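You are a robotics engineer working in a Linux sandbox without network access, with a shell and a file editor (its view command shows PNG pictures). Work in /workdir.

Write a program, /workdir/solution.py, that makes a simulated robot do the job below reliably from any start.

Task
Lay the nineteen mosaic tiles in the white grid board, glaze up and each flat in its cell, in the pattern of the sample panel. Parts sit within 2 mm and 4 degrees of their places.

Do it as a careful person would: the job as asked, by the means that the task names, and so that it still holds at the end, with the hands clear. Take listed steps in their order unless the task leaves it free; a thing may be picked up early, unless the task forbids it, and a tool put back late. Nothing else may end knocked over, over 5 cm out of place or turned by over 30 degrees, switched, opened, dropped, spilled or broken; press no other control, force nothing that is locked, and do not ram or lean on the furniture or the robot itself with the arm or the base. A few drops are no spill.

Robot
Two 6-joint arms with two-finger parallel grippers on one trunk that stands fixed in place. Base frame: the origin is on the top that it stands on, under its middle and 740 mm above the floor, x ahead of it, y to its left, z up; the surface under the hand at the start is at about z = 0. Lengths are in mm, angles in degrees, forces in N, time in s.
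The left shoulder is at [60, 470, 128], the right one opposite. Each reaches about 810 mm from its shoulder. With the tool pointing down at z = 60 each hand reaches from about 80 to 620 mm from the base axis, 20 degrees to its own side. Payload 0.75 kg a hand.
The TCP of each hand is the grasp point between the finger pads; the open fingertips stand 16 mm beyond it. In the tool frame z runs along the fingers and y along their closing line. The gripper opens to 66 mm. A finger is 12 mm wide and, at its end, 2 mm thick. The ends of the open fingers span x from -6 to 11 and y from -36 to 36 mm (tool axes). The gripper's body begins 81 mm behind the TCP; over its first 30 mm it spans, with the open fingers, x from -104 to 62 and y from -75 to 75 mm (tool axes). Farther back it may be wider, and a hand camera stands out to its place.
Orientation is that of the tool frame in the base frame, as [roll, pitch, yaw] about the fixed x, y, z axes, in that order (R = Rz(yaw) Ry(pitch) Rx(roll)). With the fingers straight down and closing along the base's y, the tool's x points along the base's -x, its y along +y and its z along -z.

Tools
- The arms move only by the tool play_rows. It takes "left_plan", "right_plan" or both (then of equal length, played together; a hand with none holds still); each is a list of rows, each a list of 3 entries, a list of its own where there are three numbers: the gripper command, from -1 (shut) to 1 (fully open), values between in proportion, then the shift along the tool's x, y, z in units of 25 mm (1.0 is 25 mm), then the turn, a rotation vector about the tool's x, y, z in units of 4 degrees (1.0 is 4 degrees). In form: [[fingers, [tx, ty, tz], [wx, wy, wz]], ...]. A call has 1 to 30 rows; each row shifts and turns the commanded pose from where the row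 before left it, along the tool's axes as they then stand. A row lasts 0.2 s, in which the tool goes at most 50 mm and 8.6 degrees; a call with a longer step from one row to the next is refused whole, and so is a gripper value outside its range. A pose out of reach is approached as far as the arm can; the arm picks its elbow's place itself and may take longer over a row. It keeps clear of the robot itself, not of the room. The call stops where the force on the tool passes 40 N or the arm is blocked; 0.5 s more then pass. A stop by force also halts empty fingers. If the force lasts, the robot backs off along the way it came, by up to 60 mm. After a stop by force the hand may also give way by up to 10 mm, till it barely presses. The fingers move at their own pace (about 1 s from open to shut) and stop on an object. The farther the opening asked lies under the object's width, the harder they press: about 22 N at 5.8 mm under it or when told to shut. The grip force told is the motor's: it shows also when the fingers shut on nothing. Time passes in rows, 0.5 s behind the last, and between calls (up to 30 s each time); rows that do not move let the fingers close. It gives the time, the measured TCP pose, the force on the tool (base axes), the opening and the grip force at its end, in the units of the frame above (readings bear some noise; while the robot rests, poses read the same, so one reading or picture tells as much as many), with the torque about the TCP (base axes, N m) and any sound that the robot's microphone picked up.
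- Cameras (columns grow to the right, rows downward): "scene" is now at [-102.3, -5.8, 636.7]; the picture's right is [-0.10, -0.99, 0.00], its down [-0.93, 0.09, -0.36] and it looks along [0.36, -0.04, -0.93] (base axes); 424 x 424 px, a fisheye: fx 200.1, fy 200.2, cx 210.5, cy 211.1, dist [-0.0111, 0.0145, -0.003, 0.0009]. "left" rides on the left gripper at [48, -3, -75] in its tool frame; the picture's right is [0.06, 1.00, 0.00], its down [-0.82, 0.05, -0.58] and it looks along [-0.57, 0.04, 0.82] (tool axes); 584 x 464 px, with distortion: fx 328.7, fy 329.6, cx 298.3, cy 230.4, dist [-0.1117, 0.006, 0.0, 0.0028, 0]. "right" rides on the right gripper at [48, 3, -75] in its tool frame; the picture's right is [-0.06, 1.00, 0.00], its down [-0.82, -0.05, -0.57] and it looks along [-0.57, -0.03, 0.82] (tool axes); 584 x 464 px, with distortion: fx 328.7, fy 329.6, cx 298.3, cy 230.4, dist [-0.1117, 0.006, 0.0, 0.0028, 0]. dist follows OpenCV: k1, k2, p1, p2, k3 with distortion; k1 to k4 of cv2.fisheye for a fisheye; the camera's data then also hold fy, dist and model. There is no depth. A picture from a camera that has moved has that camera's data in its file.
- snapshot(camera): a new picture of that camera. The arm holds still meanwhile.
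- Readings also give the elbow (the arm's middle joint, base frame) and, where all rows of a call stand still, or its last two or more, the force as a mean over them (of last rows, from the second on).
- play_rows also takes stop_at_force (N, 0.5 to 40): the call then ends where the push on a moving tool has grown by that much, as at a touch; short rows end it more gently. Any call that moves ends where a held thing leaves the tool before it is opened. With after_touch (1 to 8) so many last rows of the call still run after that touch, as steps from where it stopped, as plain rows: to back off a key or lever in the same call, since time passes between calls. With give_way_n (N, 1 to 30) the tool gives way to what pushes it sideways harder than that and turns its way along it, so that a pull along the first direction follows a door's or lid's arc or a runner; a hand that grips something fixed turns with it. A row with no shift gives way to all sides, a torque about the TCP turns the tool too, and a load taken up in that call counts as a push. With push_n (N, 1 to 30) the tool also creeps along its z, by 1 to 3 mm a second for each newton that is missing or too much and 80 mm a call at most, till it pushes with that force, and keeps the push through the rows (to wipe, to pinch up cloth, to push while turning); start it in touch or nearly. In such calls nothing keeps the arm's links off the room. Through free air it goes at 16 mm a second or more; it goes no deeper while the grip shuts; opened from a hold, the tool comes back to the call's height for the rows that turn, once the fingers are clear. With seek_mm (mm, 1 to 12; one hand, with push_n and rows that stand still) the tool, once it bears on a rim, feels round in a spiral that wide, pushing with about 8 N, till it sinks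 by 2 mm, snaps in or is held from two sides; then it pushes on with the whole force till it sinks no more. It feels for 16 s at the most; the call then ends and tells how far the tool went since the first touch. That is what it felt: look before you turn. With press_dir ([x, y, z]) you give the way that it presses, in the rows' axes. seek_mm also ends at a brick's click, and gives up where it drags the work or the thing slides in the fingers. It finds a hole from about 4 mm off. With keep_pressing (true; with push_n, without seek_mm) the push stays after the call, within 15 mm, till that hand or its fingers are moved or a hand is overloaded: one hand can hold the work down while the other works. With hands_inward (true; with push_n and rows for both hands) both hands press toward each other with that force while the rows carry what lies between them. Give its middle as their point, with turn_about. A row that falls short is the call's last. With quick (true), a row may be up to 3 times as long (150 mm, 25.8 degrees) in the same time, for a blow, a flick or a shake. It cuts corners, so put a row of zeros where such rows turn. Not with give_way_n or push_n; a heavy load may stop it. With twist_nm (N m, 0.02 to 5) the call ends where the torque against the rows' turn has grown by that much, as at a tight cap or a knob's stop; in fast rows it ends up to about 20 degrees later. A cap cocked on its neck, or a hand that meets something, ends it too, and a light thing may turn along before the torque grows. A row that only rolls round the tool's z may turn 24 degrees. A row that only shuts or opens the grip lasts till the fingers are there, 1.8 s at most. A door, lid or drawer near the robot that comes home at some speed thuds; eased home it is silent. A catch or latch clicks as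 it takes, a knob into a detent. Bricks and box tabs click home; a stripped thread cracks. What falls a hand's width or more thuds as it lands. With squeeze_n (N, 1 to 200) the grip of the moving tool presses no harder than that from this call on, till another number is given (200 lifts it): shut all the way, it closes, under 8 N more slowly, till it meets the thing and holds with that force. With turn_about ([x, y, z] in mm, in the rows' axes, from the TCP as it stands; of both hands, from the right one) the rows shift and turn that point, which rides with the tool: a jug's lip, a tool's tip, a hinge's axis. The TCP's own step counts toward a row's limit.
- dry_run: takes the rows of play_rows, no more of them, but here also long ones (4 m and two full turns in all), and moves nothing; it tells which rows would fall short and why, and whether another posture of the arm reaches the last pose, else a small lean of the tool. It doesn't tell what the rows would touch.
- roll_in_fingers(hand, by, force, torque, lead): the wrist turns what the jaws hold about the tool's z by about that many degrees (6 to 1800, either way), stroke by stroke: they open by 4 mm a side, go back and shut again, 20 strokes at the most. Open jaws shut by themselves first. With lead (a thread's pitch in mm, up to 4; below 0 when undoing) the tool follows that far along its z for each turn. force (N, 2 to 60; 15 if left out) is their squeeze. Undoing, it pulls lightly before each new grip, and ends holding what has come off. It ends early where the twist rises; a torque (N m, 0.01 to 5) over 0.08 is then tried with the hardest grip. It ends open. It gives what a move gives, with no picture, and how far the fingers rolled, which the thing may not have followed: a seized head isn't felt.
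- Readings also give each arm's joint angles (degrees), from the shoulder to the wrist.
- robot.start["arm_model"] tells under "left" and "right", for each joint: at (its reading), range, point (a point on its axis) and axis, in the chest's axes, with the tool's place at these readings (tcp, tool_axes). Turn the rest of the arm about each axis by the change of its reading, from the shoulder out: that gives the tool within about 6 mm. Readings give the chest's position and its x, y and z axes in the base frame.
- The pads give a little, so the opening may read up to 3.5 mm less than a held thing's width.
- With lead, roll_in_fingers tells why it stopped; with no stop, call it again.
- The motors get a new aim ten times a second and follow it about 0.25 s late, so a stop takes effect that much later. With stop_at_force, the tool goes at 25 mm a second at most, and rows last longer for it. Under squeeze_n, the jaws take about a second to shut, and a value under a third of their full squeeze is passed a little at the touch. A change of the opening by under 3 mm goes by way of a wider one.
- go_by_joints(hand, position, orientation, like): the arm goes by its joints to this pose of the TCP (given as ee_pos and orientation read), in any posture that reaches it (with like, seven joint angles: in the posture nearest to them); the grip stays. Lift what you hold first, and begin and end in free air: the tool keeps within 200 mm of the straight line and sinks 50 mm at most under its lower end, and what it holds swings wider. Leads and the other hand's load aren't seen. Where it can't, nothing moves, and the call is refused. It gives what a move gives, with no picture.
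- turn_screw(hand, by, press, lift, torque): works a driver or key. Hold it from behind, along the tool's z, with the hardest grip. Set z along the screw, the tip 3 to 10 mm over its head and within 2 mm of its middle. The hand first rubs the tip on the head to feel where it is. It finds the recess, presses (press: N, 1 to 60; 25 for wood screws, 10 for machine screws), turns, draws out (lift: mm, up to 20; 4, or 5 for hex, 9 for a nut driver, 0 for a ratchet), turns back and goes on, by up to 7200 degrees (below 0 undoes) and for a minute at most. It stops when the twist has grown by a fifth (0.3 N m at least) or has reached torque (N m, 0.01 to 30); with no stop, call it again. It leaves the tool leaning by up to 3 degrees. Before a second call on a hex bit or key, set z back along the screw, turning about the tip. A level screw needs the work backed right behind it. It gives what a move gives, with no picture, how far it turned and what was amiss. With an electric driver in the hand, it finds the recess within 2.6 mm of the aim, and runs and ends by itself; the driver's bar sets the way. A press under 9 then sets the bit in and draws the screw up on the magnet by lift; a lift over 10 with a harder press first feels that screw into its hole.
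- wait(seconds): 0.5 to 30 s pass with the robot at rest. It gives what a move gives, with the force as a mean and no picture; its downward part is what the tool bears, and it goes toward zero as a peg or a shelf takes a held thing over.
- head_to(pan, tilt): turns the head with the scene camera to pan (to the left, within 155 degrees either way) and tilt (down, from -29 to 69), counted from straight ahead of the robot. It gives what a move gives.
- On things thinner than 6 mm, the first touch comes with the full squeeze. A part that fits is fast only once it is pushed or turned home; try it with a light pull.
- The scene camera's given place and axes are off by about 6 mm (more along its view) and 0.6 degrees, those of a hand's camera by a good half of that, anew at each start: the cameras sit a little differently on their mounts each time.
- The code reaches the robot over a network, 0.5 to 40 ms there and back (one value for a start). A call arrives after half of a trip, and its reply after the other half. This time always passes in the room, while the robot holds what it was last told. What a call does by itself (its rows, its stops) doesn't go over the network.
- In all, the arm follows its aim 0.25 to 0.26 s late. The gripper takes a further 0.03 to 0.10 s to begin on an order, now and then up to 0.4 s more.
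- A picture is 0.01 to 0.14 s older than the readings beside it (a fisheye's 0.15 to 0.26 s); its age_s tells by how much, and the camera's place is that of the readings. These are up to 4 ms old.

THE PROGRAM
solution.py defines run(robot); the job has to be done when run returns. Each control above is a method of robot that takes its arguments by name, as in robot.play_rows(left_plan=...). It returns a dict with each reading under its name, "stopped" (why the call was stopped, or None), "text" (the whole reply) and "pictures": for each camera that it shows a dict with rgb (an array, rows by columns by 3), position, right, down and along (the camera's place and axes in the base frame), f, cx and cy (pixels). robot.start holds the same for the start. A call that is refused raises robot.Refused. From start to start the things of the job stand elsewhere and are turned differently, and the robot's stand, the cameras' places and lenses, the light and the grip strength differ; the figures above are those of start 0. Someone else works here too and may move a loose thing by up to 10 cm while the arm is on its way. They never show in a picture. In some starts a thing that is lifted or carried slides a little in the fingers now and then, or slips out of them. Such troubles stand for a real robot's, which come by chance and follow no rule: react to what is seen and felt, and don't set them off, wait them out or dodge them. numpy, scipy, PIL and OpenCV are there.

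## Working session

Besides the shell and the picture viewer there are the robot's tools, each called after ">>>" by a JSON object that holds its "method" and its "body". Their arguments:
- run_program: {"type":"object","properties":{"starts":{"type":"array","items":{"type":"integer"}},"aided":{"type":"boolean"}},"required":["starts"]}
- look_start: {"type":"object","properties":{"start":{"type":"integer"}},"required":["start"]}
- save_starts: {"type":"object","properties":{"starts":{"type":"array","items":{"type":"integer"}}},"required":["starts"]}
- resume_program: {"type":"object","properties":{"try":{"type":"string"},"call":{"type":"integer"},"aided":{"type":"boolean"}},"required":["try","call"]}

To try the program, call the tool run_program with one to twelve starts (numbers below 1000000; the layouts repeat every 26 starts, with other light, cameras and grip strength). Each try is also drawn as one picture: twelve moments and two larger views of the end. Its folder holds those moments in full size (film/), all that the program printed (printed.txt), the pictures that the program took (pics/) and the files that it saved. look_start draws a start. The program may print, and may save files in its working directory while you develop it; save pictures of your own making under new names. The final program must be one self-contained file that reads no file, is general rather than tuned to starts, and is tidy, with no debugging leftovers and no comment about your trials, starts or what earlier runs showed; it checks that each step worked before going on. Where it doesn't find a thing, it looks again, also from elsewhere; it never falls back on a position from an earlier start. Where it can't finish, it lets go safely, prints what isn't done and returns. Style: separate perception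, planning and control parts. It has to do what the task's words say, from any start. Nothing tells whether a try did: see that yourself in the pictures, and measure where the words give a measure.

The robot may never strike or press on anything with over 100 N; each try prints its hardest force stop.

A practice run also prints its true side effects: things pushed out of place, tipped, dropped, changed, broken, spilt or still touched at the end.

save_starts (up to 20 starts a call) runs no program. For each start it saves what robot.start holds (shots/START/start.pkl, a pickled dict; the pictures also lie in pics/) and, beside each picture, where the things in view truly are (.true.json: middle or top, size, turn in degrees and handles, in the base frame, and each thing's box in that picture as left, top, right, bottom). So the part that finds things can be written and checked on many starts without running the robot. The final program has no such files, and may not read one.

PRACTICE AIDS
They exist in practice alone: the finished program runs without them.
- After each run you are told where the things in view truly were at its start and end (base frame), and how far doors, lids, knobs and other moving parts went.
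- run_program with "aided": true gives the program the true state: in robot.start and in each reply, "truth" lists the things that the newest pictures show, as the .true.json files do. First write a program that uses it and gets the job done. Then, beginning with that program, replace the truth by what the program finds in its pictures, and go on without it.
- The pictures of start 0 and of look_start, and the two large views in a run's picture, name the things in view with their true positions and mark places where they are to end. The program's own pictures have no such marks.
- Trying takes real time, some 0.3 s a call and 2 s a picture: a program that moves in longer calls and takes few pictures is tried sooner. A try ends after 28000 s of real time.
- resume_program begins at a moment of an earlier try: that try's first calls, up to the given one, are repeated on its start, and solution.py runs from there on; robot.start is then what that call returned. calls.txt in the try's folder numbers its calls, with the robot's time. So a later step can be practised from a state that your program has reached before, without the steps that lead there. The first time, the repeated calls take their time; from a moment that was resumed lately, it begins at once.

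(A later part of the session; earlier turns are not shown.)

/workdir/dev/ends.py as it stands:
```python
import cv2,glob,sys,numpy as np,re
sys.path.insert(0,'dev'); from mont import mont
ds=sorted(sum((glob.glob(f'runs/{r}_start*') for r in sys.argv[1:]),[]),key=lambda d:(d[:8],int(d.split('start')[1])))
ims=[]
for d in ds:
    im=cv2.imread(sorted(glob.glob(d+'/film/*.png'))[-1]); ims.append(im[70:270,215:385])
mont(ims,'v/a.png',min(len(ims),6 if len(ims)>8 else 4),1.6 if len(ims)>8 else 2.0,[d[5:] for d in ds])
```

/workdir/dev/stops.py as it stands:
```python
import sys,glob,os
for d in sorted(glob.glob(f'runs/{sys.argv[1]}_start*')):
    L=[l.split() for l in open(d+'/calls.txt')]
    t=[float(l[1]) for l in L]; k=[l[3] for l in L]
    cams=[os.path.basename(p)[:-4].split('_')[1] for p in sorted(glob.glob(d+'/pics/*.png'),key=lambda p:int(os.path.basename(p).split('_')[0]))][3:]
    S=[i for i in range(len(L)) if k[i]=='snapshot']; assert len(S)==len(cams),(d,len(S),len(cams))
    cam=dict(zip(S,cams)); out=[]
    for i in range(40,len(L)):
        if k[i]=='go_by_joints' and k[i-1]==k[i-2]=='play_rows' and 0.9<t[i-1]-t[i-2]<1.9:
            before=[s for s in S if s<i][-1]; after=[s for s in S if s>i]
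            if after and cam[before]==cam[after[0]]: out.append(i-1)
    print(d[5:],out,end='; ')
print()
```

>>> {"method": "run_program", "body": {"starts": [185,186,187,188,189,190,191,192,193,194,195,196]}}

```text
start 185: the program ran to its end; ended at 1045 s after 657 calls; force stops 0; side effects: none; picture: runs/046_start185/film.png
truly, at the start (base frame, mm): grid board middle [303.0, 81.0, 10.0], turned 91.0 degrees; mosaic tile middle [186.0, -360.0, 19.0], turned -130.0 degrees; mosaic tile middle [465.0, 526.0, 16.0], turned 118.0 degrees; mosaic tile middle [491.0, 329.0, 5.0], turned -157.0 degrees; mosaic tile middle [325.0, -139.0, 20.0], turned -97.0 degrees; mosaic tile middle [272.0, 304.0, 20.0], turned -175.0 degrees; mosaic tile middle [351.0, 498.0, 20.0], turned 168.0 degrees; mosaic tile middle [286.0, -221.0, 20.0], turned 133.0 degrees; mosaic tile middle [397.0, -396.0, 5.0], turned 57.0 degrees; mosaic tile middle [205.0, 426.0, 20.0], turned 27.0 degrees; mosaic tile middle [506.0, -341.0, 20.0], turned 177.0 degrees; mosaic tile middle [282.0, 594.0, 5.0], turned -168.0 degrees; mosaic tile middle [152.0, -149.0, 5.0], turned 27.0 degrees; mosaic tile middle [276.0, -308.0, 20.0], turned 91.0 degrees; mosaic tile middle [445.0, -252.0, 20.0], turned 121.0 degrees; mosaic tile middle [516.0, 416.0, 5.0], turned 18.0 degrees
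truly, at the end (base frame, mm): grid board middle [303.0, 81.0, 10.0], turned 91.0 degrees; mosaic tile middle [303.0, -30.0, 21.0], turned 31.0 degrees; mosaic tile middle [350.0, 165.0, 21.0], turned -90.0 degrees; mosaic tile middle [398.0, 138.0, 21.0], turned -89.0 degrees; mosaic tile middle [399.0, 82.0, 21.0], turned 31.0 degrees; mosaic tile middle [351.0, 54.0, 21.0], turned 91.0 degrees; mosaic tile middle [350.0, 110.0, 21.0], turned 31.0 degrees; mosaic tile middle [207.0, 80.0, 21.0], turned 31.0 degrees; mosaic tile middle [208.0, 24.0, 21.0], turned -90.0 degrees; mosaic tile middle [304.0, 27.0, 21.0], turned -29.0 degrees; mosaic tile middle [303.0, 81.0, 21.0], turned -30.0 degrees; mosaic tile middle [303.0, 136.0, 21.0], turned 151.0 degrees; mosaic tile middle [206.0, 135.0, 21.0], turned -89.0 degrees; mosaic tile middle [352.0, -1.0, 21.0], turned 90.0 degrees; mosaic tile middle [255.0, 53.0, 21.0], turned 150.0 degrees; mosaic tile middle [254.0, 108.0, 21.0], turned -149.0 degrees
All 19 tiles lie flat in their cells.

start 186: the program ran to its end; ended at 1085 s after 676 calls; force stops 1, the hardest at 40 N; side effects: none; picture: runs/046_start186/film.png
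truly, at the start (base frame, mm): grid board middle [295.0, 75.0, 10.0], turned 176.0 degrees; mosaic tile middle [253.0, -411.0, 16.0], turned -3.0 degrees; mosaic tile middle [555.0, 420.0, 5.0], turned 171.0 degrees; mosaic tile middle [494.0, 331.0, 20.0], turned 153.0 degrees; mosaic tile middle [446.0, -399.0, 14.0], turned 63.0 degrees; mosaic tile middle [281.0, 329.0, 20.0], turned 80.0 degrees; mosaic tile middle [394.0, 491.0, 20.0], turned -91.0 degrees; mosaic tile middle [278.0, -262.0, 20.0], turned -91.0 degrees; mosaic tile middle [459.0, -299.0, 20.0], turned 69.0 degrees; mosaic tile middle [197.0, 308.0, 5.0], turned -93.0 degrees; mosaic tile middle [488.0, -175.0, 20.0], turned -52.0 degrees; mosaic tile middle [502.0, 594.0, 5.0], turned 174.0 degrees; mosaic tile middle [149.0, -198.0, 20.0], turned 107.0 degrees; mosaic tile middle [353.0, -388.0, 20.0], turned -80.0 degrees; mosaic tile middle [352.0, -253.0, 20.0], turned -168.0 degrees; mosaic tile middle [377.0, 585.0, 5.0], turned -179.0 degrees
truly, at the end (base frame, mm): grid board middle [295.0, 75.0, 10.0], turned 176.0 degrees; mosaic tile middle [344.0, -25.0, 21.0], turned -4.0 degrees; mosaic tile middle [302.0, 171.0, 21.0], turned -4.0 degrees; mosaic tile middle [246.0, 174.0, 21.0], turned 56.0 degrees; mosaic tile middle [215.0, 128.0, 21.0], turned 176.0 degrees; mosaic tile middle [350.0, 71.0, 21.0], turned -4.0 degrees; mosaic tile middle [240.0, 78.0, 21.0], turned -64.0 degrees; mosaic tile middle [381.0, 117.0, 21.0], turned 116.0 degrees; mosaic tile middle [406.0, 67.0, 21.0], turned -124.0 degrees; mosaic tile middle [264.0, 29.0, 21.0], turned -124.0 degrees; mosaic tile middle [295.0, 74.0, 21.0], turned 115.0 degrees; mosaic tile middle [271.0, 124.0, 21.0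], turned 116.0 degrees; mosaic tile middle [233.0, -17.0, 21.0], turned 176.0 degrees; mosaic tile middle [209.0, 32.0, 21.0], turned 116.0 degrees; mosaic tile middle [319.0, 26.0, 21.0], turned -64.0 degrees; mosaic tile middle [325.0, 121.0, 21.0], turned -124.0 degrees
All 19 tiles lie flat in their cells.

start 187: the program ran to its end; ended at 959 s after 609 calls; force stops 0; side effects: none; picture: runs/046_start187/film.png
truly, at the start (base frame, mm): grid board middle [321.0, 35.0, 10.0], turned -94.0 degrees; mosaic tile middle [284.0, -447.0, 20.0], turned 25.0 degrees; mosaic tile middle [194.0, 503.0, 5.0], turned -121.0 degrees; mosaic tile middle [489.0, 270.0, 20.0], turned 5.0 degrees; mosaic tile middle [301.0, -314.0, 20.0], turned -180.0 degrees; mosaic tile middle [410.0, 322.0, 20.0], turned 4.0 degrees; mosaic tile middle [529.0, 403.0, 5.0], turned -75.0 degrees; mosaic tile middle [391.0, -420.0, 20.0], turned 63.0 degrees; mosaic tile middle [559.0, -367.0, 20.0], turned 93.0 degrees; mosaic tile middle [234.0, 345.0, 20.0], turned -98.0 degrees; mosaic tile middle [607.0, -241.0, 15.0], turned 125.0 degrees; mosaic tile middle [585.0, 310.0, 5.0], turned 93.0 degrees; mosaic tile middle [286.0, -233.0, 20.0], turned -92.0 degrees; mosaic tile middle [533.0, -452.0, 15.0], turned -116.0 degrees; mosaic tile middle [206.0, -279.0, 5.0], turned 160.0 degrees; mosaic tile middle [333.0, 532.0, 5.0], turned -89.0 degrees
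truly, at the end (base frame, mm): grid board middle [321.0, 36.0, 10.0], turned -93.0 degrees; mosaic tile middle [314.0, -74.0, 21.0], turned -94.0 degrees; mosaic tile middle [373.0, 116.0, 21.0], turned 147.0 degrees; mosaic tile middle [229.0, 96.0, 21.0], turned -154.0 degrees; mosaic tile middle [417.0, 30.0, 21.0], turned -33.0 degrees; mosaic tile middle [370.0, 61.0, 21.0], turned -33.0 degrees; mosaic tile middle [275.0, 66.0, 21.0], turned -153.0 degrees; mosaic tile middle [268.0, -44.0, 21.0], turned -154.0 degrees; mosaic tile middle [413.0, -25.0, 21.0], turned 87.0 degrees; mosaic tile middle [317.0, -19.0, 21.0], turned -33.0 degrees; mosaic tile middle [321.0, 36.0, 21.0], turned -153.0 degrees; mosaic tile middle [272.0, 11.0, 21.0], turned -94.0 degrees; mosaic tile middle [420.0, 84.0, 21.0], turned 147.0 degrees; mosaic tile middle [364.0, -50.0, 21.0], turned -153.0 degrees; mosaic tile middle [368.0, 5.0, 21.0], turned -153.0 degrees; mosaic tile middle [325.0, 91.0, 21.0], turned -33.0 degrees
All 19 tiles lie flat in their cells.

start 188: the program ran to its end; ended at 1077 s after 649 calls; force stops 0; side effects: none; picture: runs/046_start188/film.png
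truly, at the start (base frame, mm): grid board middle [363.0, 96.0, 10.0], turned -90.0 degrees; mosaic tile middle [283.0, -313.0, 20.0], turned -100.0 degrees; mosaic tile middle [448.0, 584.0, 5.0], turned 89.0 degrees; mosaic tile middle [547.0, 338.0, 5.0], turned -160.0 degrees; mosaic tile middle [370.0, -139.0, 20.0], turned -97.0 degrees; mosaic tile middle [523.0, 526.0, 14.0], turned 0.0 degrees; mosaic tile middle [318.0, 306.0, 20.0], turned 85.0 degrees; mosaic tile middle [198.0, -318.0, 5.0], turned 92.0 degrees; mosaic tile middle [275.0, -111.0, 20.0], turned 45.0 degrees; mosaic tile middle [268.0, 603.0, 5.0], turned 115.0 degrees; mosaic tile middle [509.0, -359.0, 20.0], turned -147.0 degrees; mosaic tile middle [422.0, 296.0, 20.0], turned 28.0 degrees; mosaic tile middle [468.0, -142.0, 20.0], turned -168.0 degrees; mosaic tile middle [311.0, -398.0, 5.0], turned -69.0 degrees; mosaic tile middle [639.0, -163.0, 5.0], turned 55.0 degrees; mosaic tile middle [199.0, 452.0, 5.0], turned -50.0 degrees
truly, at the end (base frame, mm): grid board middle [363.0, 96.0, 10.0], turned -90.0 degrees; mosaic tile middle [364.0, -14.0, 21.0], turned -150.0 degrees; mosaic tile middle [315.0, 178.0, 21.0], turned 150.0 degrees; mosaic tile middle [267.0, 152.0, 21.0], turned -30.0 degrees; mosaic tile middle [268.0, 96.0, 21.0], turned 150.0 degrees; mosaic tile middle [315.0, 68.0, 21.0], turned 149.0 degrees; mosaic tile middle [315.0, 123.0, 21.0], turned 90.0 degrees; mosaic tile middle [411.0, 13.0, 21.0], turned -30.0 degrees; mosaic tile middle [458.0, 151.0, 21.0], turned 30.0 degrees; mosaic tile middle [363.0, 152.0, 21.0], turned 30.0 degrees; mosaic tile middle [363.0, 96.0, 21.0], turned -30.0 degrees; mosaic tile middle [410.0, 124.0, 21.0],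 turned -150.0 degrees; mosaic tile middle [268.0, 41.0, 21.0], turned -150.0 degrees; mosaic tile middle [315.0, 13.0, 21.0], turned 90.0 degrees; mosaic tile middle [363.0, 41.0, 21.0], turned 90.0 degrees; mosaic tile middle [410.0, 68.0, 21.0], turned -150.0 degrees
All 19 tiles lie flat in their cells.

start 189: the program ran to its end; ended at 1019 s after 636 calls; force stops 0; side effects: none; picture: runs/046_start189/film.png
truly, at the start (base frame, mm): grid board middle [337.0, 96.0, 10.0], turned -92.0 degrees; mosaic tile middle [283.0, -313.0, 20.0], turned -100.0 degrees; mosaic tile middle [193.0, 507.0, 5.0], turned 45.0 degrees; mosaic tile middle [593.0, 320.0, 5.0], turned -172.0 degrees; mosaic tile middle [356.0, -113.0, 20.0], turned -53.0 degrees; mosaic tile middle [208.0, 331.0, 5.0], turned 114.0 degrees; mosaic tile middle [411.0, -234.0, 20.0], turned -117.0 degrees; mosaic tile middle [214.0, -136.0, 14.0], turned 126.0 degrees; mosaic tile middle [323.0, 377.0, 20.0], turned 121.0 degrees; mosaic tile middle [584.0, -170.0, 20.0], turned -17.0 degrees; mosaic tile middle [264.0, -406.0, 5.0], turned -59.0 degrees; mosaic tile middle [414.0, -328.0, 20.0], turned 58.0 degrees; mosaic tile middle [541.0, -266.0, 20.0], turned -124.0 degrees; mosaic tile middle [277.0, 562.0, 16.0], turned 90.0 degrees; mosaic tile middle [191.0, -275.0, 5.0], turned 115.0 degrees; mosaic tile middle [511.0, 320.0, 18.0], turned 84.0 degrees
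truly, at the end (base frame, mm): grid board middle [337.0, 96.0, 10.0], turned -92.0 degrees; mosaic tile middle [431.0, 38.0, 21.0], turned 28.0 degrees; mosaic tile middle [432.0, 93.0, 21.0], turned 148.0 degrees; mosaic tile middle [340.0, 207.0, 21.0], turned 88.0 degrees; mosaic tile middle [388.0, 177.0, 21.0], turned 148.0 degrees; mosaic tile middle [340.0, 152.0, 21.0], turned -92.0 degrees; mosaic tile middle [287.0, 71.0, 21.0], turned 88.0 degrees; mosaic tile middle [241.0, 100.0, 21.0], turned -92.0 degrees; mosaic tile middle [435.0, 148.0, 21.0], turned 28.0 degrees; mosaic tile middle [386.0, 122.0, 21.0], turned 87.0 degrees; mosaic tile middle [336.0, 97.0, 21.0], turned 88.0 degrees; mosaic tile middle [290.0, 125.0, 21.0], turned -152.0 degrees; mosaic tile middle [333.0, -14.0, 21.0], turned -152.0 degrees; mosaic tile middle [286.0, 15.0, 21.0], turned -152.0 degrees; mosaic tile middle [334.0, 42.0, 21.0], turned -32.0 degrees; mosaic tile middle [383.0, 67.0, 21.0], turned 27.0 degrees
All 19 tiles lie flat in their cells.

start 190: the program ran to its end; ended at 940 s after 620 calls; force stops 0; side effects: none; picture: runs/046_start190/film.png
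truly, at the start (base frame, mm): grid board middle [288.0, 37.0, 10.0], turned 97.0 degrees; mosaic tile middle [307.0, -278.0, 20.0], turned -104.0 degrees; mosaic tile middle [464.0, 551.0, 5.0], turned -27.0 degrees; mosaic tile middle [576.0, 252.0, 5.0], turned -129.0 degrees; mosaic tile middle [545.0, -377.0, 20.0], turned -170.0 degrees; mosaic tile middle [370.0, 368.0, 20.0], turned -88.0 degrees; mosaic tile middle [215.0, 283.0, 14.0], turned -123.0 degrees; mosaic tile middle [452.0, -455.0, 5.0], turned 147.0 degrees; mosaic tile middle [429.0, -269.0, 20.0], turned -177.0 degrees; mosaic tile middle [284.0, 437.0, 20.0], turned 75.0 degrees; mosaic tile middle [621.0, -249.0, 5.0], turned -20.0 degrees; mosaic tile middle [352.0, 263.0, 20.0], turned -59.0 degrees; mosaic tile middle [186.0, -272.0, 5.0], turned -106.0 degrees; mosaic tile middle [457.0, -363.0, 20.0], turned -96.0 degrees; mosaic tile middle [533.0, -261.0, 20.0], turned 180.0 degrees; mosaic tile middle [198.0, 407.0, 5.0], turned 168.0 degrees
truly, at the end (base frame, mm): grid board middle [288.0, 37.0, 10.0], turned 97.0 degrees; mosaic tile middle [389.0, -7.0, 21.0], turned -84.0 degrees; mosaic tile middle [327.0, 125.0, 21.0], turned 36.0 degrees; mosaic tile middle [276.0, 146.0, 21.0], turned 156.0 degrees; mosaic tile middle [193.0, 26.0, 21.0], turned -23.0 degrees; mosaic tile middle [332.0, 70.0, 21.0], turned -24.0 degrees; mosaic tile middle [338.0, 15.0, 21.0], turned -143.0 degrees; mosaic tile middle [250.0, -51.0, 21.0], turned 97.0 degrees; mosaic tile middle [187.0, 81.0, 21.0], turned -84.0 degrees; mosaic tile middle [282.0, 92.0, 21.0], turned 97.0 degrees; mosaic tile middle [288.0, 38.0, 21.0], turned 36.0 degrees; mosaic tile middle [237.0, 59.0, 21.0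], turned 157.0 degrees; mosaic tile middle [199.0, -28.0, 21.0], turned -84.0 degrees; mosaic tile middle [384.0, 48.0, 21.0], turned -143.0 degrees; mosaic tile middle [243.0, 5.0, 21.0], turned -23.0 degrees; mosaic tile middle [294.0, -17.0, 21.0], turned -144.0 degrees
All 19 tiles lie flat in their cells.

start 191: the program ran to its end; ended at 1153 s after 699 calls; force stops 0; side effects: none; picture: runs/046_start191/film.png
truly, at the start (base frame, mm): grid board middle [363.0, 96.0, 10.0], turned -90.0 degrees; mosaic tile middle [222.0, -164.0, 5.0], turned -13.0 degrees; mosaic tile middle [471.0, 333.0, 20.0], turned 86.0 degrees; mosaic tile middle [188.0, -336.0, 5.0], turned 159.0 degrees; mosaic tile middle [285.0, 416.0, 20.0], turned -84.0 degrees; mosaic tile middle [574.0, -338.0, 20.0], turned 6.0 degrees; mosaic tile middle [327.0, -141.0, 20.0], turned 66.0 degrees; mosaic tile middle [202.0, 409.0, 5.0], turned -4.0 degrees; mosaic tile middle [397.0, -301.0, 20.0], turned -157.0 degrees; mosaic tile middle [366.0, 315.0, 20.0], turned -39.0 degrees; mosaic tile middle [350.0, -403.0, 5.0], turned -126.0 degrees; mosaic tile middle [441.0, -402.0, 5.0], turned 162.0 degrees; mosaic tile middle [441.0, -168.0, 20.0], turned 8.0 degrees; mosaic tile middle [258.0, 488.0, 20.0], turned -81.0 degrees; mosaic tile middle [530.0, -134.0, 20.0], turned 167.0 degrees; mosaic tile middle [567.0, 376.0, 5.0], turned -164.0 degrees
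truly, at the end (base frame, mm): grid board middle [363.0, 96.0, 10.0], turned -90.0 degrees; mosaic tile middle [459.0, 41.0, 21.0], turned -30.0 degrees; mosaic tile middle [315.0, 179.0, 21.0], turned -30.0 degrees; mosaic tile middle [458.0, 152.0, 21.0], turned -150.0 degrees; mosaic tile middle [315.0, 13.0, 21.0], turned -30.0 degrees; mosaic tile middle [363.0, 151.0, 21.0], turned -90.0 degrees; mosaic tile middle [315.0, 124.0, 21.0], turned -150.0 degrees; mosaic tile middle [267.0, 96.0, 21.0], turned 150.0 degrees; mosaic tile middle [268.0, 151.0, 21.0], turned -150.0 degrees; mosaic tile middle [363.0, 42.0, 21.0], turned -30.0 degrees; mosaic tile middle [363.0, 96.0, 21.0], turned -30.0 degrees; mosaic tile middle [411.0, 69.0, 21.0], turned 30.0 degrees; mosaic tile middle [267.0, 41.0, 21.0], turned -30.0 degrees; mosaic tile middle [411.0, 13.0, 21.0], turned -90.0 degrees; mosaic tile middle [315.0, 69.0, 21.0], turned 30.0 degrees; mosaic tile middle [411.0, 124.0, 21.0], turned -149.0 degrees
All 19 tiles lie flat in their cells.

start 192: the program ran to its end; ended at 1043 s after 644 calls; force stops 0; side effects: none; picture: runs/046_start192/film.png
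truly, at the start (base frame, mm): grid board middle [344.0, 102.0, 10.0], turned -90.0 degrees; mosaic tile middle [245.0, -317.0, 20.0], turned -52.0 degrees; mosaic tile middle [554.0, 416.0, 5.0], turned -160.0 degrees; mosaic tile middle [291.0, 603.0, 5.0], turned -108.0 degrees; mosaic tile middle [349.0, -106.0, 20.0], turned 22.0 degrees; mosaic tile middle [370.0, 418.0, 20.0], turned -88.0 degrees; mosaic tile middle [405.0, 296.0, 20.0], turned -92.0 degrees; mosaic tile middle [204.0, -196.0, 5.0], turned -173.0 degrees; mosaic tile middle [424.0, -359.0, 20.0], turned 3.0 degrees; mosaic tile middle [188.0, 520.0, 5.0], turned 10.0 degrees; mosaic tile middle [540.0, -220.0, 20.0], turned 131.0 degrees; mosaic tile middle [186.0, 376.0, 5.0], turned -48.0 degrees; mosaic tile middle [312.0, -411.0, 5.0], turned 88.0 degrees; mosaic tile middle [563.0, -314.0, 20.0], turned 1.0 degrees; mosaic tile middle [370.0, -224.0, 20.0], turned 17.0 degrees; mosaic tile middle [394.0, 506.0, 20.0], turned 58.0 degrees
truly, at the end (base frame, mm): grid board middle [343.0, 102.0, 10.0], turned -90.0 degrees; mosaic tile middle [439.0, 46.0, 21.0], turned 89.0 degrees; mosaic tile middle [296.0, 185.0, 21.0], turned 90.0 degrees; mosaic tile middle [344.0, 212.0, 21.0], turned -90.0 degrees; mosaic tile middle [439.0, 101.0, 21.0], turned 30.0 degrees; mosaic tile middle [391.0, 129.0, 21.0], turned -30.0 degrees; mosaic tile middle [295.0, 130.0, 21.0], turned -30.0 degrees; mosaic tile middle [248.0, 102.0, 21.0], turned -150.0 degrees; mosaic tile middle [247.0, 46.0, 21.0], turned 90.0 degrees; mosaic tile middle [344.0, 47.0, 21.0], turned -30.0 degrees; mosaic tile middle [343.0, 102.0, 21.0], turned 90.0 degrees; mosaic tile middle [391.0, 74.0, 21.0],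 turned -150.0 degrees; mosaic tile middle [344.0, -9.0, 21.0], turned 90.0 degrees; mosaic tile middle [296.0, 19.0, 21.0], turned 30.0 degrees; mosaic tile middle [296.0, 75.0, 21.0], turned -90.0 degrees; mosaic tile middle [344.0, 157.0, 21.0], turned 30.0 degrees
All 19 tiles lie flat in their cells.

start 193: the program ran to its end; ended at 978 s after 611 calls; force stops 0; side effects: none; picture: runs/046_start193/film.png
truly, at the start (base frame, mm): grid board middle [363.0, -4.0, 10.0], turned -90.0 degrees; mosaic tile middle [378.0, -505.0, 5.0], turned -163.0 degrees; mosaic tile middle [560.0, 334.0, 5.0], turned 147.0 degrees; mosaic tile middle [412.0, -232.0, 20.0], turned 35.0 degrees; mosaic tile middle [246.0, 230.0, 20.0], turned 151.0 degrees; mosaic tile middle [443.0, -329.0, 20.0], turned 158.0 degrees; mosaic tile middle [550.0, -307.0, 20.0], turned -73.0 degrees; mosaic tile middle [270.0, 487.0, 5.0], turned -145.0 degrees; mosaic tile middle [552.0, -397.0, 20.0], turned -13.0 degrees; mosaic tile middle [368.0, 215.0, 20.0], turned -84.0 degrees; mosaic tile middle [191.0, -397.0, 5.0], turned 40.0 degrees; mosaic tile middle [461.0, -476.0, 15.0], turned 4.0 degrees; mosaic tile middle [587.0, -215.0, 20.0], turned 93.0 degrees; mosaic tile middle [437.0, 405.0, 20.0], turned -168.0 degrees; mosaic tile middle [203.0, -297.0, 5.0], turned -65.0 degrees; mosaic tile middle [185.0, 349.0, 5.0], turned 55.0 degrees
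truly, at the end (base frame, mm): grid board middle [363.0, -4.0, 10.0], turned -90.0 degrees; mosaic tile middle [267.0, -59.0, 21.0], turned 150.0 degrees; mosaic tile middle [410.0, 79.0, 21.0], turned -30.0 degrees; mosaic tile middle [362.0, 107.0, 21.0], turned -150.0 degrees; mosaic tile middle [459.0, -3.0, 21.0], turned -150.0 degrees; mosaic tile middle [315.0, -31.0, 21.0], turned 31.0 degrees; mosaic tile middle [410.0, 24.0, 21.0], turned 30.0 degrees; mosaic tile middle [410.0, -86.0, 21.0], turned -30.0 degrees; mosaic tile middle [458.0, -59.0, 21.0], turned -30.0 degrees; mosaic tile middle [411.0, -32.0, 21.0], turned -90.0 degrees; mosaic tile middle [363.0, -3.0, 21.0], turned 151.0 degrees; mosaic tile middle [314.0, 24.0, 21.0], turned 30.0 degrees; mosaic tile middle [363.0, -115.0, 21.0], turned 30.0 degrees; mosaic tile middle [316.0, -86.0, 21.0], turned -90.0 degrees; mosaic tile middle [363.0, -58.0, 21.0], turned -150.0 degrees; mosaic tile middle [363.0, 51.0, 21.0], turned 150.0 degrees
All 19 tiles lie flat in their cells.

start 194: the program ran to its end; ended at 1103 s after 680 calls; force stops 0; side effects: none; picture: runs/046_start194/film.png
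truly, at the start (base frame, mm): grid board middle [333.0, 99.0, 10.0], turned -95.0 degrees; mosaic tile middle [405.0, -411.0, 5.0], turned 88.0 degrees; mosaic tile middle [483.0, 475.0, 20.0], turned -169.0 degrees; mosaic tile middle [395.0, 332.0, 20.0], turned 162.0 degrees; mosaic tile middle [258.0, -304.0, 20.0], turned 93.0 degrees; mosaic tile middle [304.0, 600.0, 5.0], turned 121.0 degrees; mosaic tile middle [395.0, 502.0, 20.0], turned 47.0 degrees; mosaic tile middle [601.0, -182.0, 14.0], turned 167.0 degrees; mosaic tile middle [330.0, -391.0, 16.0], turned -176.0 degrees; mosaic tile middle [192.0, 317.0, 5.0], turned -1.0 degrees; mosaic tile middle [481.0, -152.0, 20.0], turned -39.0 degrees; mosaic tile middle [524.0, 564.0, 13.0], turned -26.0 degrees; mosaic tile middle [243.0, -388.0, 15.0], turned -101.0 degrees; mosaic tile middle [438.0, -337.0, 20.0], turned -99.0 degrees; mosaic tile middle [384.0, -161.0, 20.0], turned -55.0 degrees; mosaic tile middle [406.0, 592.0, 5.0], turned 40.0 degrees
truly, at the end (base frame, mm): grid board middle [333.0, 99.0, 10.0], turned -95.0 degrees; mosaic tile middle [233.0, 52.0, 21.0], turned 144.0 degrees; mosaic tile middle [293.0, 186.0, 21.0], turned -155.0 degrees; mosaic tile middle [243.0, 162.0, 21.0], turned 25.0 degrees; mosaic tile middle [429.0, 90.0, 21.0], turned 25.0 degrees; mosaic tile middle [338.0, 153.0, 21.0], turned 145.0 degrees; mosaic tile middle [383.0, 122.0, 21.0], turned -35.0 degrees; mosaic tile middle [374.0, 12.0, 21.0], turned -155.0 degrees; mosaic tile middle [424.0, 35.0, 21.0], turned -36.0 degrees; mosaic tile middle [283.0, 76.0, 21.0], turned 25.0 degrees; mosaic tile middle [334.0, 99.0, 21.0], turned 85.0 degrees; mosaic tile middle [378.0, 67.0, 21.0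], turned 25.0 degrees; mosaic tile middle [324.0, -11.0, 21.0], turned -155.0 degrees; mosaic tile middle [278.0, 20.0, 21.0], turned 85.0 degrees; mosaic tile middle [328.0, 44.0, 21.0], turned -155.0 degrees; mosaic tile middle [288.0, 131.0, 21.0], turned 25.0 degrees
All 19 tiles lie flat in their cells.

start 195: the program ran to its end; ended at 1068 s after 691 calls; force stops 0; side effects: none; picture: runs/046_start195/film.png
truly, at the start (base frame, mm): grid board middle [336.0, 92.0, 10.0], turned -92.0 degrees; mosaic tile middle [441.0, -389.0, 16.0], turned -53.0 degrees; mosaic tile middle [344.0, 427.0, 20.0], turned 75.0 degrees; mosaic tile middle [553.0, 329.0, 5.0], turned -153.0 degrees; mosaic tile middle [192.0, -296.0, 5.0], turned -53.0 degrees; mosaic tile middle [208.0, 348.0, 13.0], turned -96.0 degrees; mosaic tile middle [283.0, 331.0, 20.0], turned -93.0 degrees; mosaic tile middle [402.0, -123.0, 20.0], turned -38.0 degrees; mosaic tile middle [594.0, -250.0, 20.0], turned 134.0 degrees; mosaic tile middle [191.0, 506.0, 5.0], turned 150.0 degrees; mosaic tile middle [627.0, -168.0, 20.0], turned 91.0 degrees; mosaic tile middle [243.0, 594.0, 5.0], turned 9.0 degrees; mosaic tile middle [299.0, -115.0, 20.0], turned 93.0 degrees; mosaic tile middle [227.0, -391.0, 5.0], turned -92.0 degrees; mosaic tile middle [503.0, -248.0, 20.0], turned -99.0 degrees; mosaic tile middle [411.0, -275.0, 20.0], turned 39.0 degrees
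truly, at the end (base frame, mm): grid board middle [337.0, 93.0, 10.0], turned -92.0 degrees; mosaic tile middle [334.0, -18.0, 21.0], turned -92.0 degrees; mosaic tile middle [388.0, 174.0, 21.0], turned -92.0 degrees; mosaic tile middle [243.0, 151.0, 21.0], turned -32.0 degrees; mosaic tile middle [286.0, 12.0, 21.0], turned -32.0 degrees; mosaic tile middle [383.0, 64.0, 21.0], turned 148.0 degrees; mosaic tile middle [290.0, 122.0, 21.0], turned -32.0 degrees; mosaic tile middle [241.0, 96.0, 21.0], turned -152.0 degrees; mosaic tile middle [431.0, 35.0, 21.0], turned -152.0 degrees; mosaic tile middle [336.0, 38.0, 21.0], turned 88.0 degrees; mosaic tile middle [336.0, 93.0, 21.0], turned 148.0 degrees; mosaic tile middle [339.0, 148.0, 21.0], turned 28.0 degrees; mosaic tile middle [435.0, 145.0, 21.0], turned 89.0 degrees; mosaic tile middle [382.0, 9.0, 21.0], turned -152.0 degrees; mosaic tile middle [288.0, 67.0, 21.0], turned -32.0 degrees; mosaic tile middle [385.0, 120.0, 21.0], turned -92.0 degrees
All 19 tiles lie flat in their cells.

start 196: the program ran to its end; ended at 1079 s after 641 calls; force stops 0; side effects: none; picture: runs/046_start196/film.png
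truly, at the start (base frame, mm): grid board middle [359.0, 89.0, 10.0], turned -93.0 degrees; mosaic tile middle [228.0, -314.0, 17.0], turned -171.0 degrees; mosaic tile middle [515.0, 476.0, 16.0], turned 136.0 degrees; mosaic tile middle [589.0, 350.0, 5.0], turned 0.0 degrees; mosaic tile middle [503.0, -382.0, 14.0], turned -108.0 degrees; mosaic tile middle [372.0, 510.0, 20.0], turned -6.0 degrees; mosaic tile middle [228.0, 300.0, 18.0], turned 100.0 degrees; mosaic tile middle [292.0, -389.0, 5.0], turned -95.0 degrees; mosaic tile middle [433.0, -165.0, 20.0], turned -111.0 degrees; mosaic tile middle [199.0, 545.0, 5.0], turned -38.0 degrees; mosaic tile middle [534.0, -188.0, 20.0], turned 105.0 degrees; mosaic tile middle [392.0, 424.0, 20.0], turned 103.0 degrees; mosaic tile middle [325.0, -138.0, 20.0], turned 159.0 degrees; mosaic tile middle [517.0, -291.0, 20.0], turned 71.0 degrees; mosaic tile middle [637.0, -121.0, 5.0], turned -92.0 degrees; mosaic tile middle [490.0, 578.0, 13.0], turned 53.0 degrees
truly, at the end (base frame, mm): grid board middle [359.0, 90.0, 10.0], turned -93.0 degrees; mosaic tile middle [352.0, -21.0, 21.0], turned 147.0 degrees; mosaic tile middle [412.0, 169.0, 21.0], turned 87.0 degrees; mosaic tile middle [267.0, 150.0, 21.0], turned -33.0 degrees; mosaic tile middle [454.0, 84.0, 21.0], turned 27.0 degrees; mosaic tile middle [363.0, 144.0, 21.0], turned -153.0 degrees; mosaic tile middle [310.0, 65.0, 21.0], turned 26.0 degrees; mosaic tile middle [402.0, 4.0, 21.0], turned -93.0 degrees; mosaic tile middle [260.0, 40.0, 21.0], turned 26.0 degrees; mosaic tile middle [405.0, 59.0, 21.0], turned 147.0 degrees; mosaic tile middle [359.0, 90.0, 21.0], turned 87.0 degrees; mosaic tile middle [408.0, 114.0, 21.0],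 turned 27.0 degrees; mosaic tile middle [458.0, 139.0, 21.0], turned 147.0 degrees; mosaic tile middle [264.0, 95.0, 21.0], turned -153.0 degrees; mosaic tile middle [356.0, 35.0, 21.0], turned -152.0 degrees; mosaic tile middle [312.0, 120.0, 21.0], turned 87.0 degrees
All 19 tiles lie flat in their cells.
```

```bash
cd /workdir && rm -f v/a.png && python3 dev/ends.py 046; python3 dev/stops.py 046; cat dev/measure.py; python3 dev/measure.py <<'E'
185;303 81 91;303 -30 31;350 165 -90;398 138 -89;399 82 31;351 54 91;350 110 31;207 80 31;208 24 -90;304 27 -29;303 81 -30;303 136 151;206 135 -89;352 -1 90;255 53 150;254 108 -149
186;295 75 176;344 -25 -4;302 171 -4;246 174 56;215 128 176;350 71 -4;240 78 -64;381 117 116;406 67 -124;264 29 -124;295 74 115;271 124 116;233 -17 176;209 32 116;319 26 -64;325 121 -124
187;321 36 -93;314 -74 -94;373 116 147;229 96 -154;417 30 -33;370 61 -33;275 66 -153;268 -44 -154;413 -25 87;317 -19 -33;321 36 -153;272 11 -94;420 84 147;364 -50 -153;368 5 -153;325 91 -33
188;363 96 -90;364 -14 -150;315 178 150;267 152 -30;268 96 150;315 68 149;315 123 90;411 13 -30;458 151 30;363 152 30;363 96 -30;410 124 -150;268 41 -150;315 13 90;363 41 90;410 68 -150
189;337 96 -92;431 38 28;432 93 148;340 207 88;388 177 148;340 152 -92;287 71 88;241 100 -92;435 148 28;386 122 87;336 97 88;290 125 -152;333 -14 -152;286 15 -152;334 42 -32;383 67 27
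190;288 37 97;389 -7 -84;327 125 36;276 146 156;193 26 -23;332 70 -24;338 15 -143;250 -51 97;187 81 -84;282 92 97;288 38 36;237 59 157;199 -28 -84;384 48 -143;243 5 -23;294 -17 -144
191;363 96 -90;459 41 -30;315 179 -30;458 152 -150;315 13 -30;363 151 -90;315 124 -150;267 96 150;268 151 -150;363 42 -30;363 96 -30;411 69 30;267 41 -30;411 13 -90;315 69 30;411 124 -149
192;343 102 -90;439 46 89;296 185 90;344 212 -90;439 101 30;391 129 -30;295 130 -30;248 102 -150;247 46 90;344 47 -30;343 102 90;391 74 -150;344 -9 90;296 19 30;296 75 -90;344 157 30
193;363 -4 -90;267 -59 150;410 79 -30;362 107 -150;459 -3 -150;315 -31 31;410 24 30;410 -86 -30;458 -59 -30;411 -32 -90;363 -3 151;314 24 30;363 -115 30;316 -86 -90;363 -58 -150;363 51 150
194;333 99 -95;233 52 144;293 186 -155;243 162 25;429 90 25;338 153 145;383 122 -35;374 12 -155;424 35 -36;283 76 25;334 99 85;378 67 25;324 -11 -155;278 20 85;328 44 -155;288 131 25
195;337 93 -92;334 -18 -92;388 174 -92;243 151 -32;286 12 -32;383 64 148;290 122 -32;241 96 -152;431 35 -152;336 38 88;336 93 148;339 148 28;435 145 89;382 9 -152;288 67 -32;385 120 -92
196;359 90 -93;352 -21 147;412 169 87;267 150 -33;454 84 27;363 144 -153;310 65 26;402 4 -93;260 40 26;405 59 147;359 90 87;408 114 27;458 139 147;264 95 -153;356 35 -152;312 120 87
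173;257 111 4;209 10 5;336 165 -176;304 210 -115;344 69 -175;281 160 -115;289 65 -116;264 15 65;320 19 -55;226 157 124;258 111 -116;312 115 64;367 119 -115;178 56 65;234 61 64;202 106 -116
174;363 46 -90;268 -9 90;411 129 30;459 101 90;459 46 -150;364 102 150;410 74 150;315 -37 -30;362 -64 -150;363 -8 150;364 46 30;315 74 90;267 102 90;411 -37 -30;315 19 -150;410 19 90
175;363 46 -90;268 -9 -90;315 129 29;363 157 90;459 47 30;315 74 -91;410 18 30;315 -36 150;363 -64 29;364 101 30;363 47 150;315 19 90;459 101 -90;410 -37 -29;363 -9 -150;410 74 -90
176;253 114 175;189 24 55;175 169 114;207 215 114;244 20 114;285 159 174;307 109 55;166 75 175;299 14 115;221 69 174;253 114 -125;230 165 175;363 104 -65;331 59 -6;276 64 115;198 120 55
177;322 20 -87;231 -41 153;366 106 -27;316 130 154;418 26 -147;368 50 33;372 -5 34;227 14 154;223 69 -146;320 75 -147;323 20 -147;272 45 -87;421 -30 -26;280 -66 -146;325 -35 -26;276 -10 -26
178;292 -10 -176;244 -110 -177;299 -106 64;341 89 -176;371 44 -56;316 39 -56;268 -60 -56;377 -52 -56;182 -19 3;347 -6 124;293 -10 -56;236 -14 4;403 -2 124;213 -64 64;323 -56 125;261 36 -116
179;317 60 -85;416 12 34;263 139 -146;325 -50 95;413 67 -86;321 5 154;266 84 155;371 -19 -26;226 -2 -26;362 91 -26;316 60 -25;366 36 95;408 123 95;276 -27 -146;272 29 35;313 115 -145
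180;345 100 -90;440 44 -89;393 17 -91;346 210 90;249 100 -151;393 127 150;297 128 150;441 99 30;249 45 -30;392 72 30;345 100 30;297 73 -30;441 155 90;297 17 30;344 45 30;345 155 -150
181;344 89 -90;345 -21 30;296 172 90;343 199 31;297 6 -90;343 144 -29;392 62 -150;439 90 -30;249 33 -150;345 34 -150;344 89 -149;391 117 150;249 144 -30;249 89 30;297 62 -150;296 117 90
182;363 97 -90;364 -13 90;412 179 150;268 152 89;268 97 -90;315 125 -30;316 70 150;459 97 -90;268 42 90;363 152 90;364 97 -150;411 69 -150;459 152 150;316 14 150;364 42 -30;411 124 90
183;313 93 -90;313 -17 -30;265 176 -31;409 149 -90;409 93 -30;313 148 151;265 120 -89;360 10 -90;408 37 30;361 121 150;312 93 -30;313 38 -30;217 38 150;265 10 -88;265 65 30;361 66 30
184;319 104 -2;430 101 58;322 199 -2;377 198 180;234 59 -62;348 152 -2;375 103 -122;400 54 178;209 107 -122;264 106 58;319 104 119;345 55 118;261 10 178;403 150 118;290 57 -122;293 153 118
E
```

```text
046_start185 []; 046_start186 []; 046_start187 []; 046_start188 []; 046_start189 []; 046_start190 []; 046_start191 [445, 486, 545]; 046_start192 []; 046_start193 []; 046_start194 []; 046_start195 []; 046_start196 [484]; 
import sys,numpy as np
F=np.array([[np.cos(a),np.sin(a)] for a in np.radians(np.arange(6)*60)])
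C=np.array([a*F[0]+b*F[1] for a in range(-2,3) for b in range(-2,3) if abs(a+b)<=2])*55.2
for line in sys.stdin:
    n,b,*T=[np.array(p.split(),float) for p in line.split(';')]
    T=np.array(T); a=np.radians(b[2]); R=np.array([[np.cos(a),-np.sin(a)],[np.sin(a),np.cos(a)]])
    D=np.linalg.norm(T[:,None,:2]-(C@R.T+b[:2]),axis=2)
    print(int(n[0]),'tiles',len(T),'cells',len(set(D.argmin(1))),'max off %.1f mm'%D.min(1).max(),'max turn %.0f deg'%abs((T[:,2]-b[2]+30)%60-30).max())
185 tiles 15 cells 15 max off 2.0 mm max turn 1 deg
186 tiles 15 cells 15 max off 1.1 mm max turn 1 deg
187 tiles 15 cells 15 max off 2.2 mm max turn 1 deg
188 tiles 15 cells 15 max off 1.1 mm max turn 1 deg
189 tiles 15 cells 15 max off 1.6 mm max turn 1 deg
190 tiles 15 cells 15 max off 1.7 mm max turn 1 deg
191 tiles 15 cells 15 max off 1.2 mm max turn 1 deg
192 tiles 15 cells 15 max off 1.2 mm max turn 1 deg
193 tiles 15 cells 15 max off 1.3 mm max turn 1 deg
194 tiles 15 cells 15 max off 1.0 mm max turn 1 deg
195 tiles 15 cells 15 max off 1.3 mm max turn 1 deg
196 tiles 15 cells 15 max off 1.6 mm max turn 1 deg
173 tiles 15 cells 15 max off 1.8 mm max turn 1 deg
174 tiles 15 cells 15 max off 1.3 mm max turn 0 deg
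175 tiles 15 cells 15 max off 1.1 mm max turn 1 deg
176 tiles 15 cells 15 max off 1.4 mm max turn 1 deg
177 tiles 15 cells 15 max off 1.8 mm max turn 1 deg
178 tiles 15 cells 15 max off 1.3 mm max turn 1 deg
179 tiles 15 cells 15 max off 1.7 mm max turn 1 deg
180 tiles 15 cells 15 max off 1.1 mm max turn 1 deg
181 tiles 15 cells 15 max off 1.2 mm max turn 1 deg
182 tiles 15 cells 15 max off 1.4 mm max turn 1 deg
183 tiles 15 cells 15 max off 1.0 mm max turn 2 deg
184 tiles 15 cells 15 max off 1.2 mm max turn 2 deg
```

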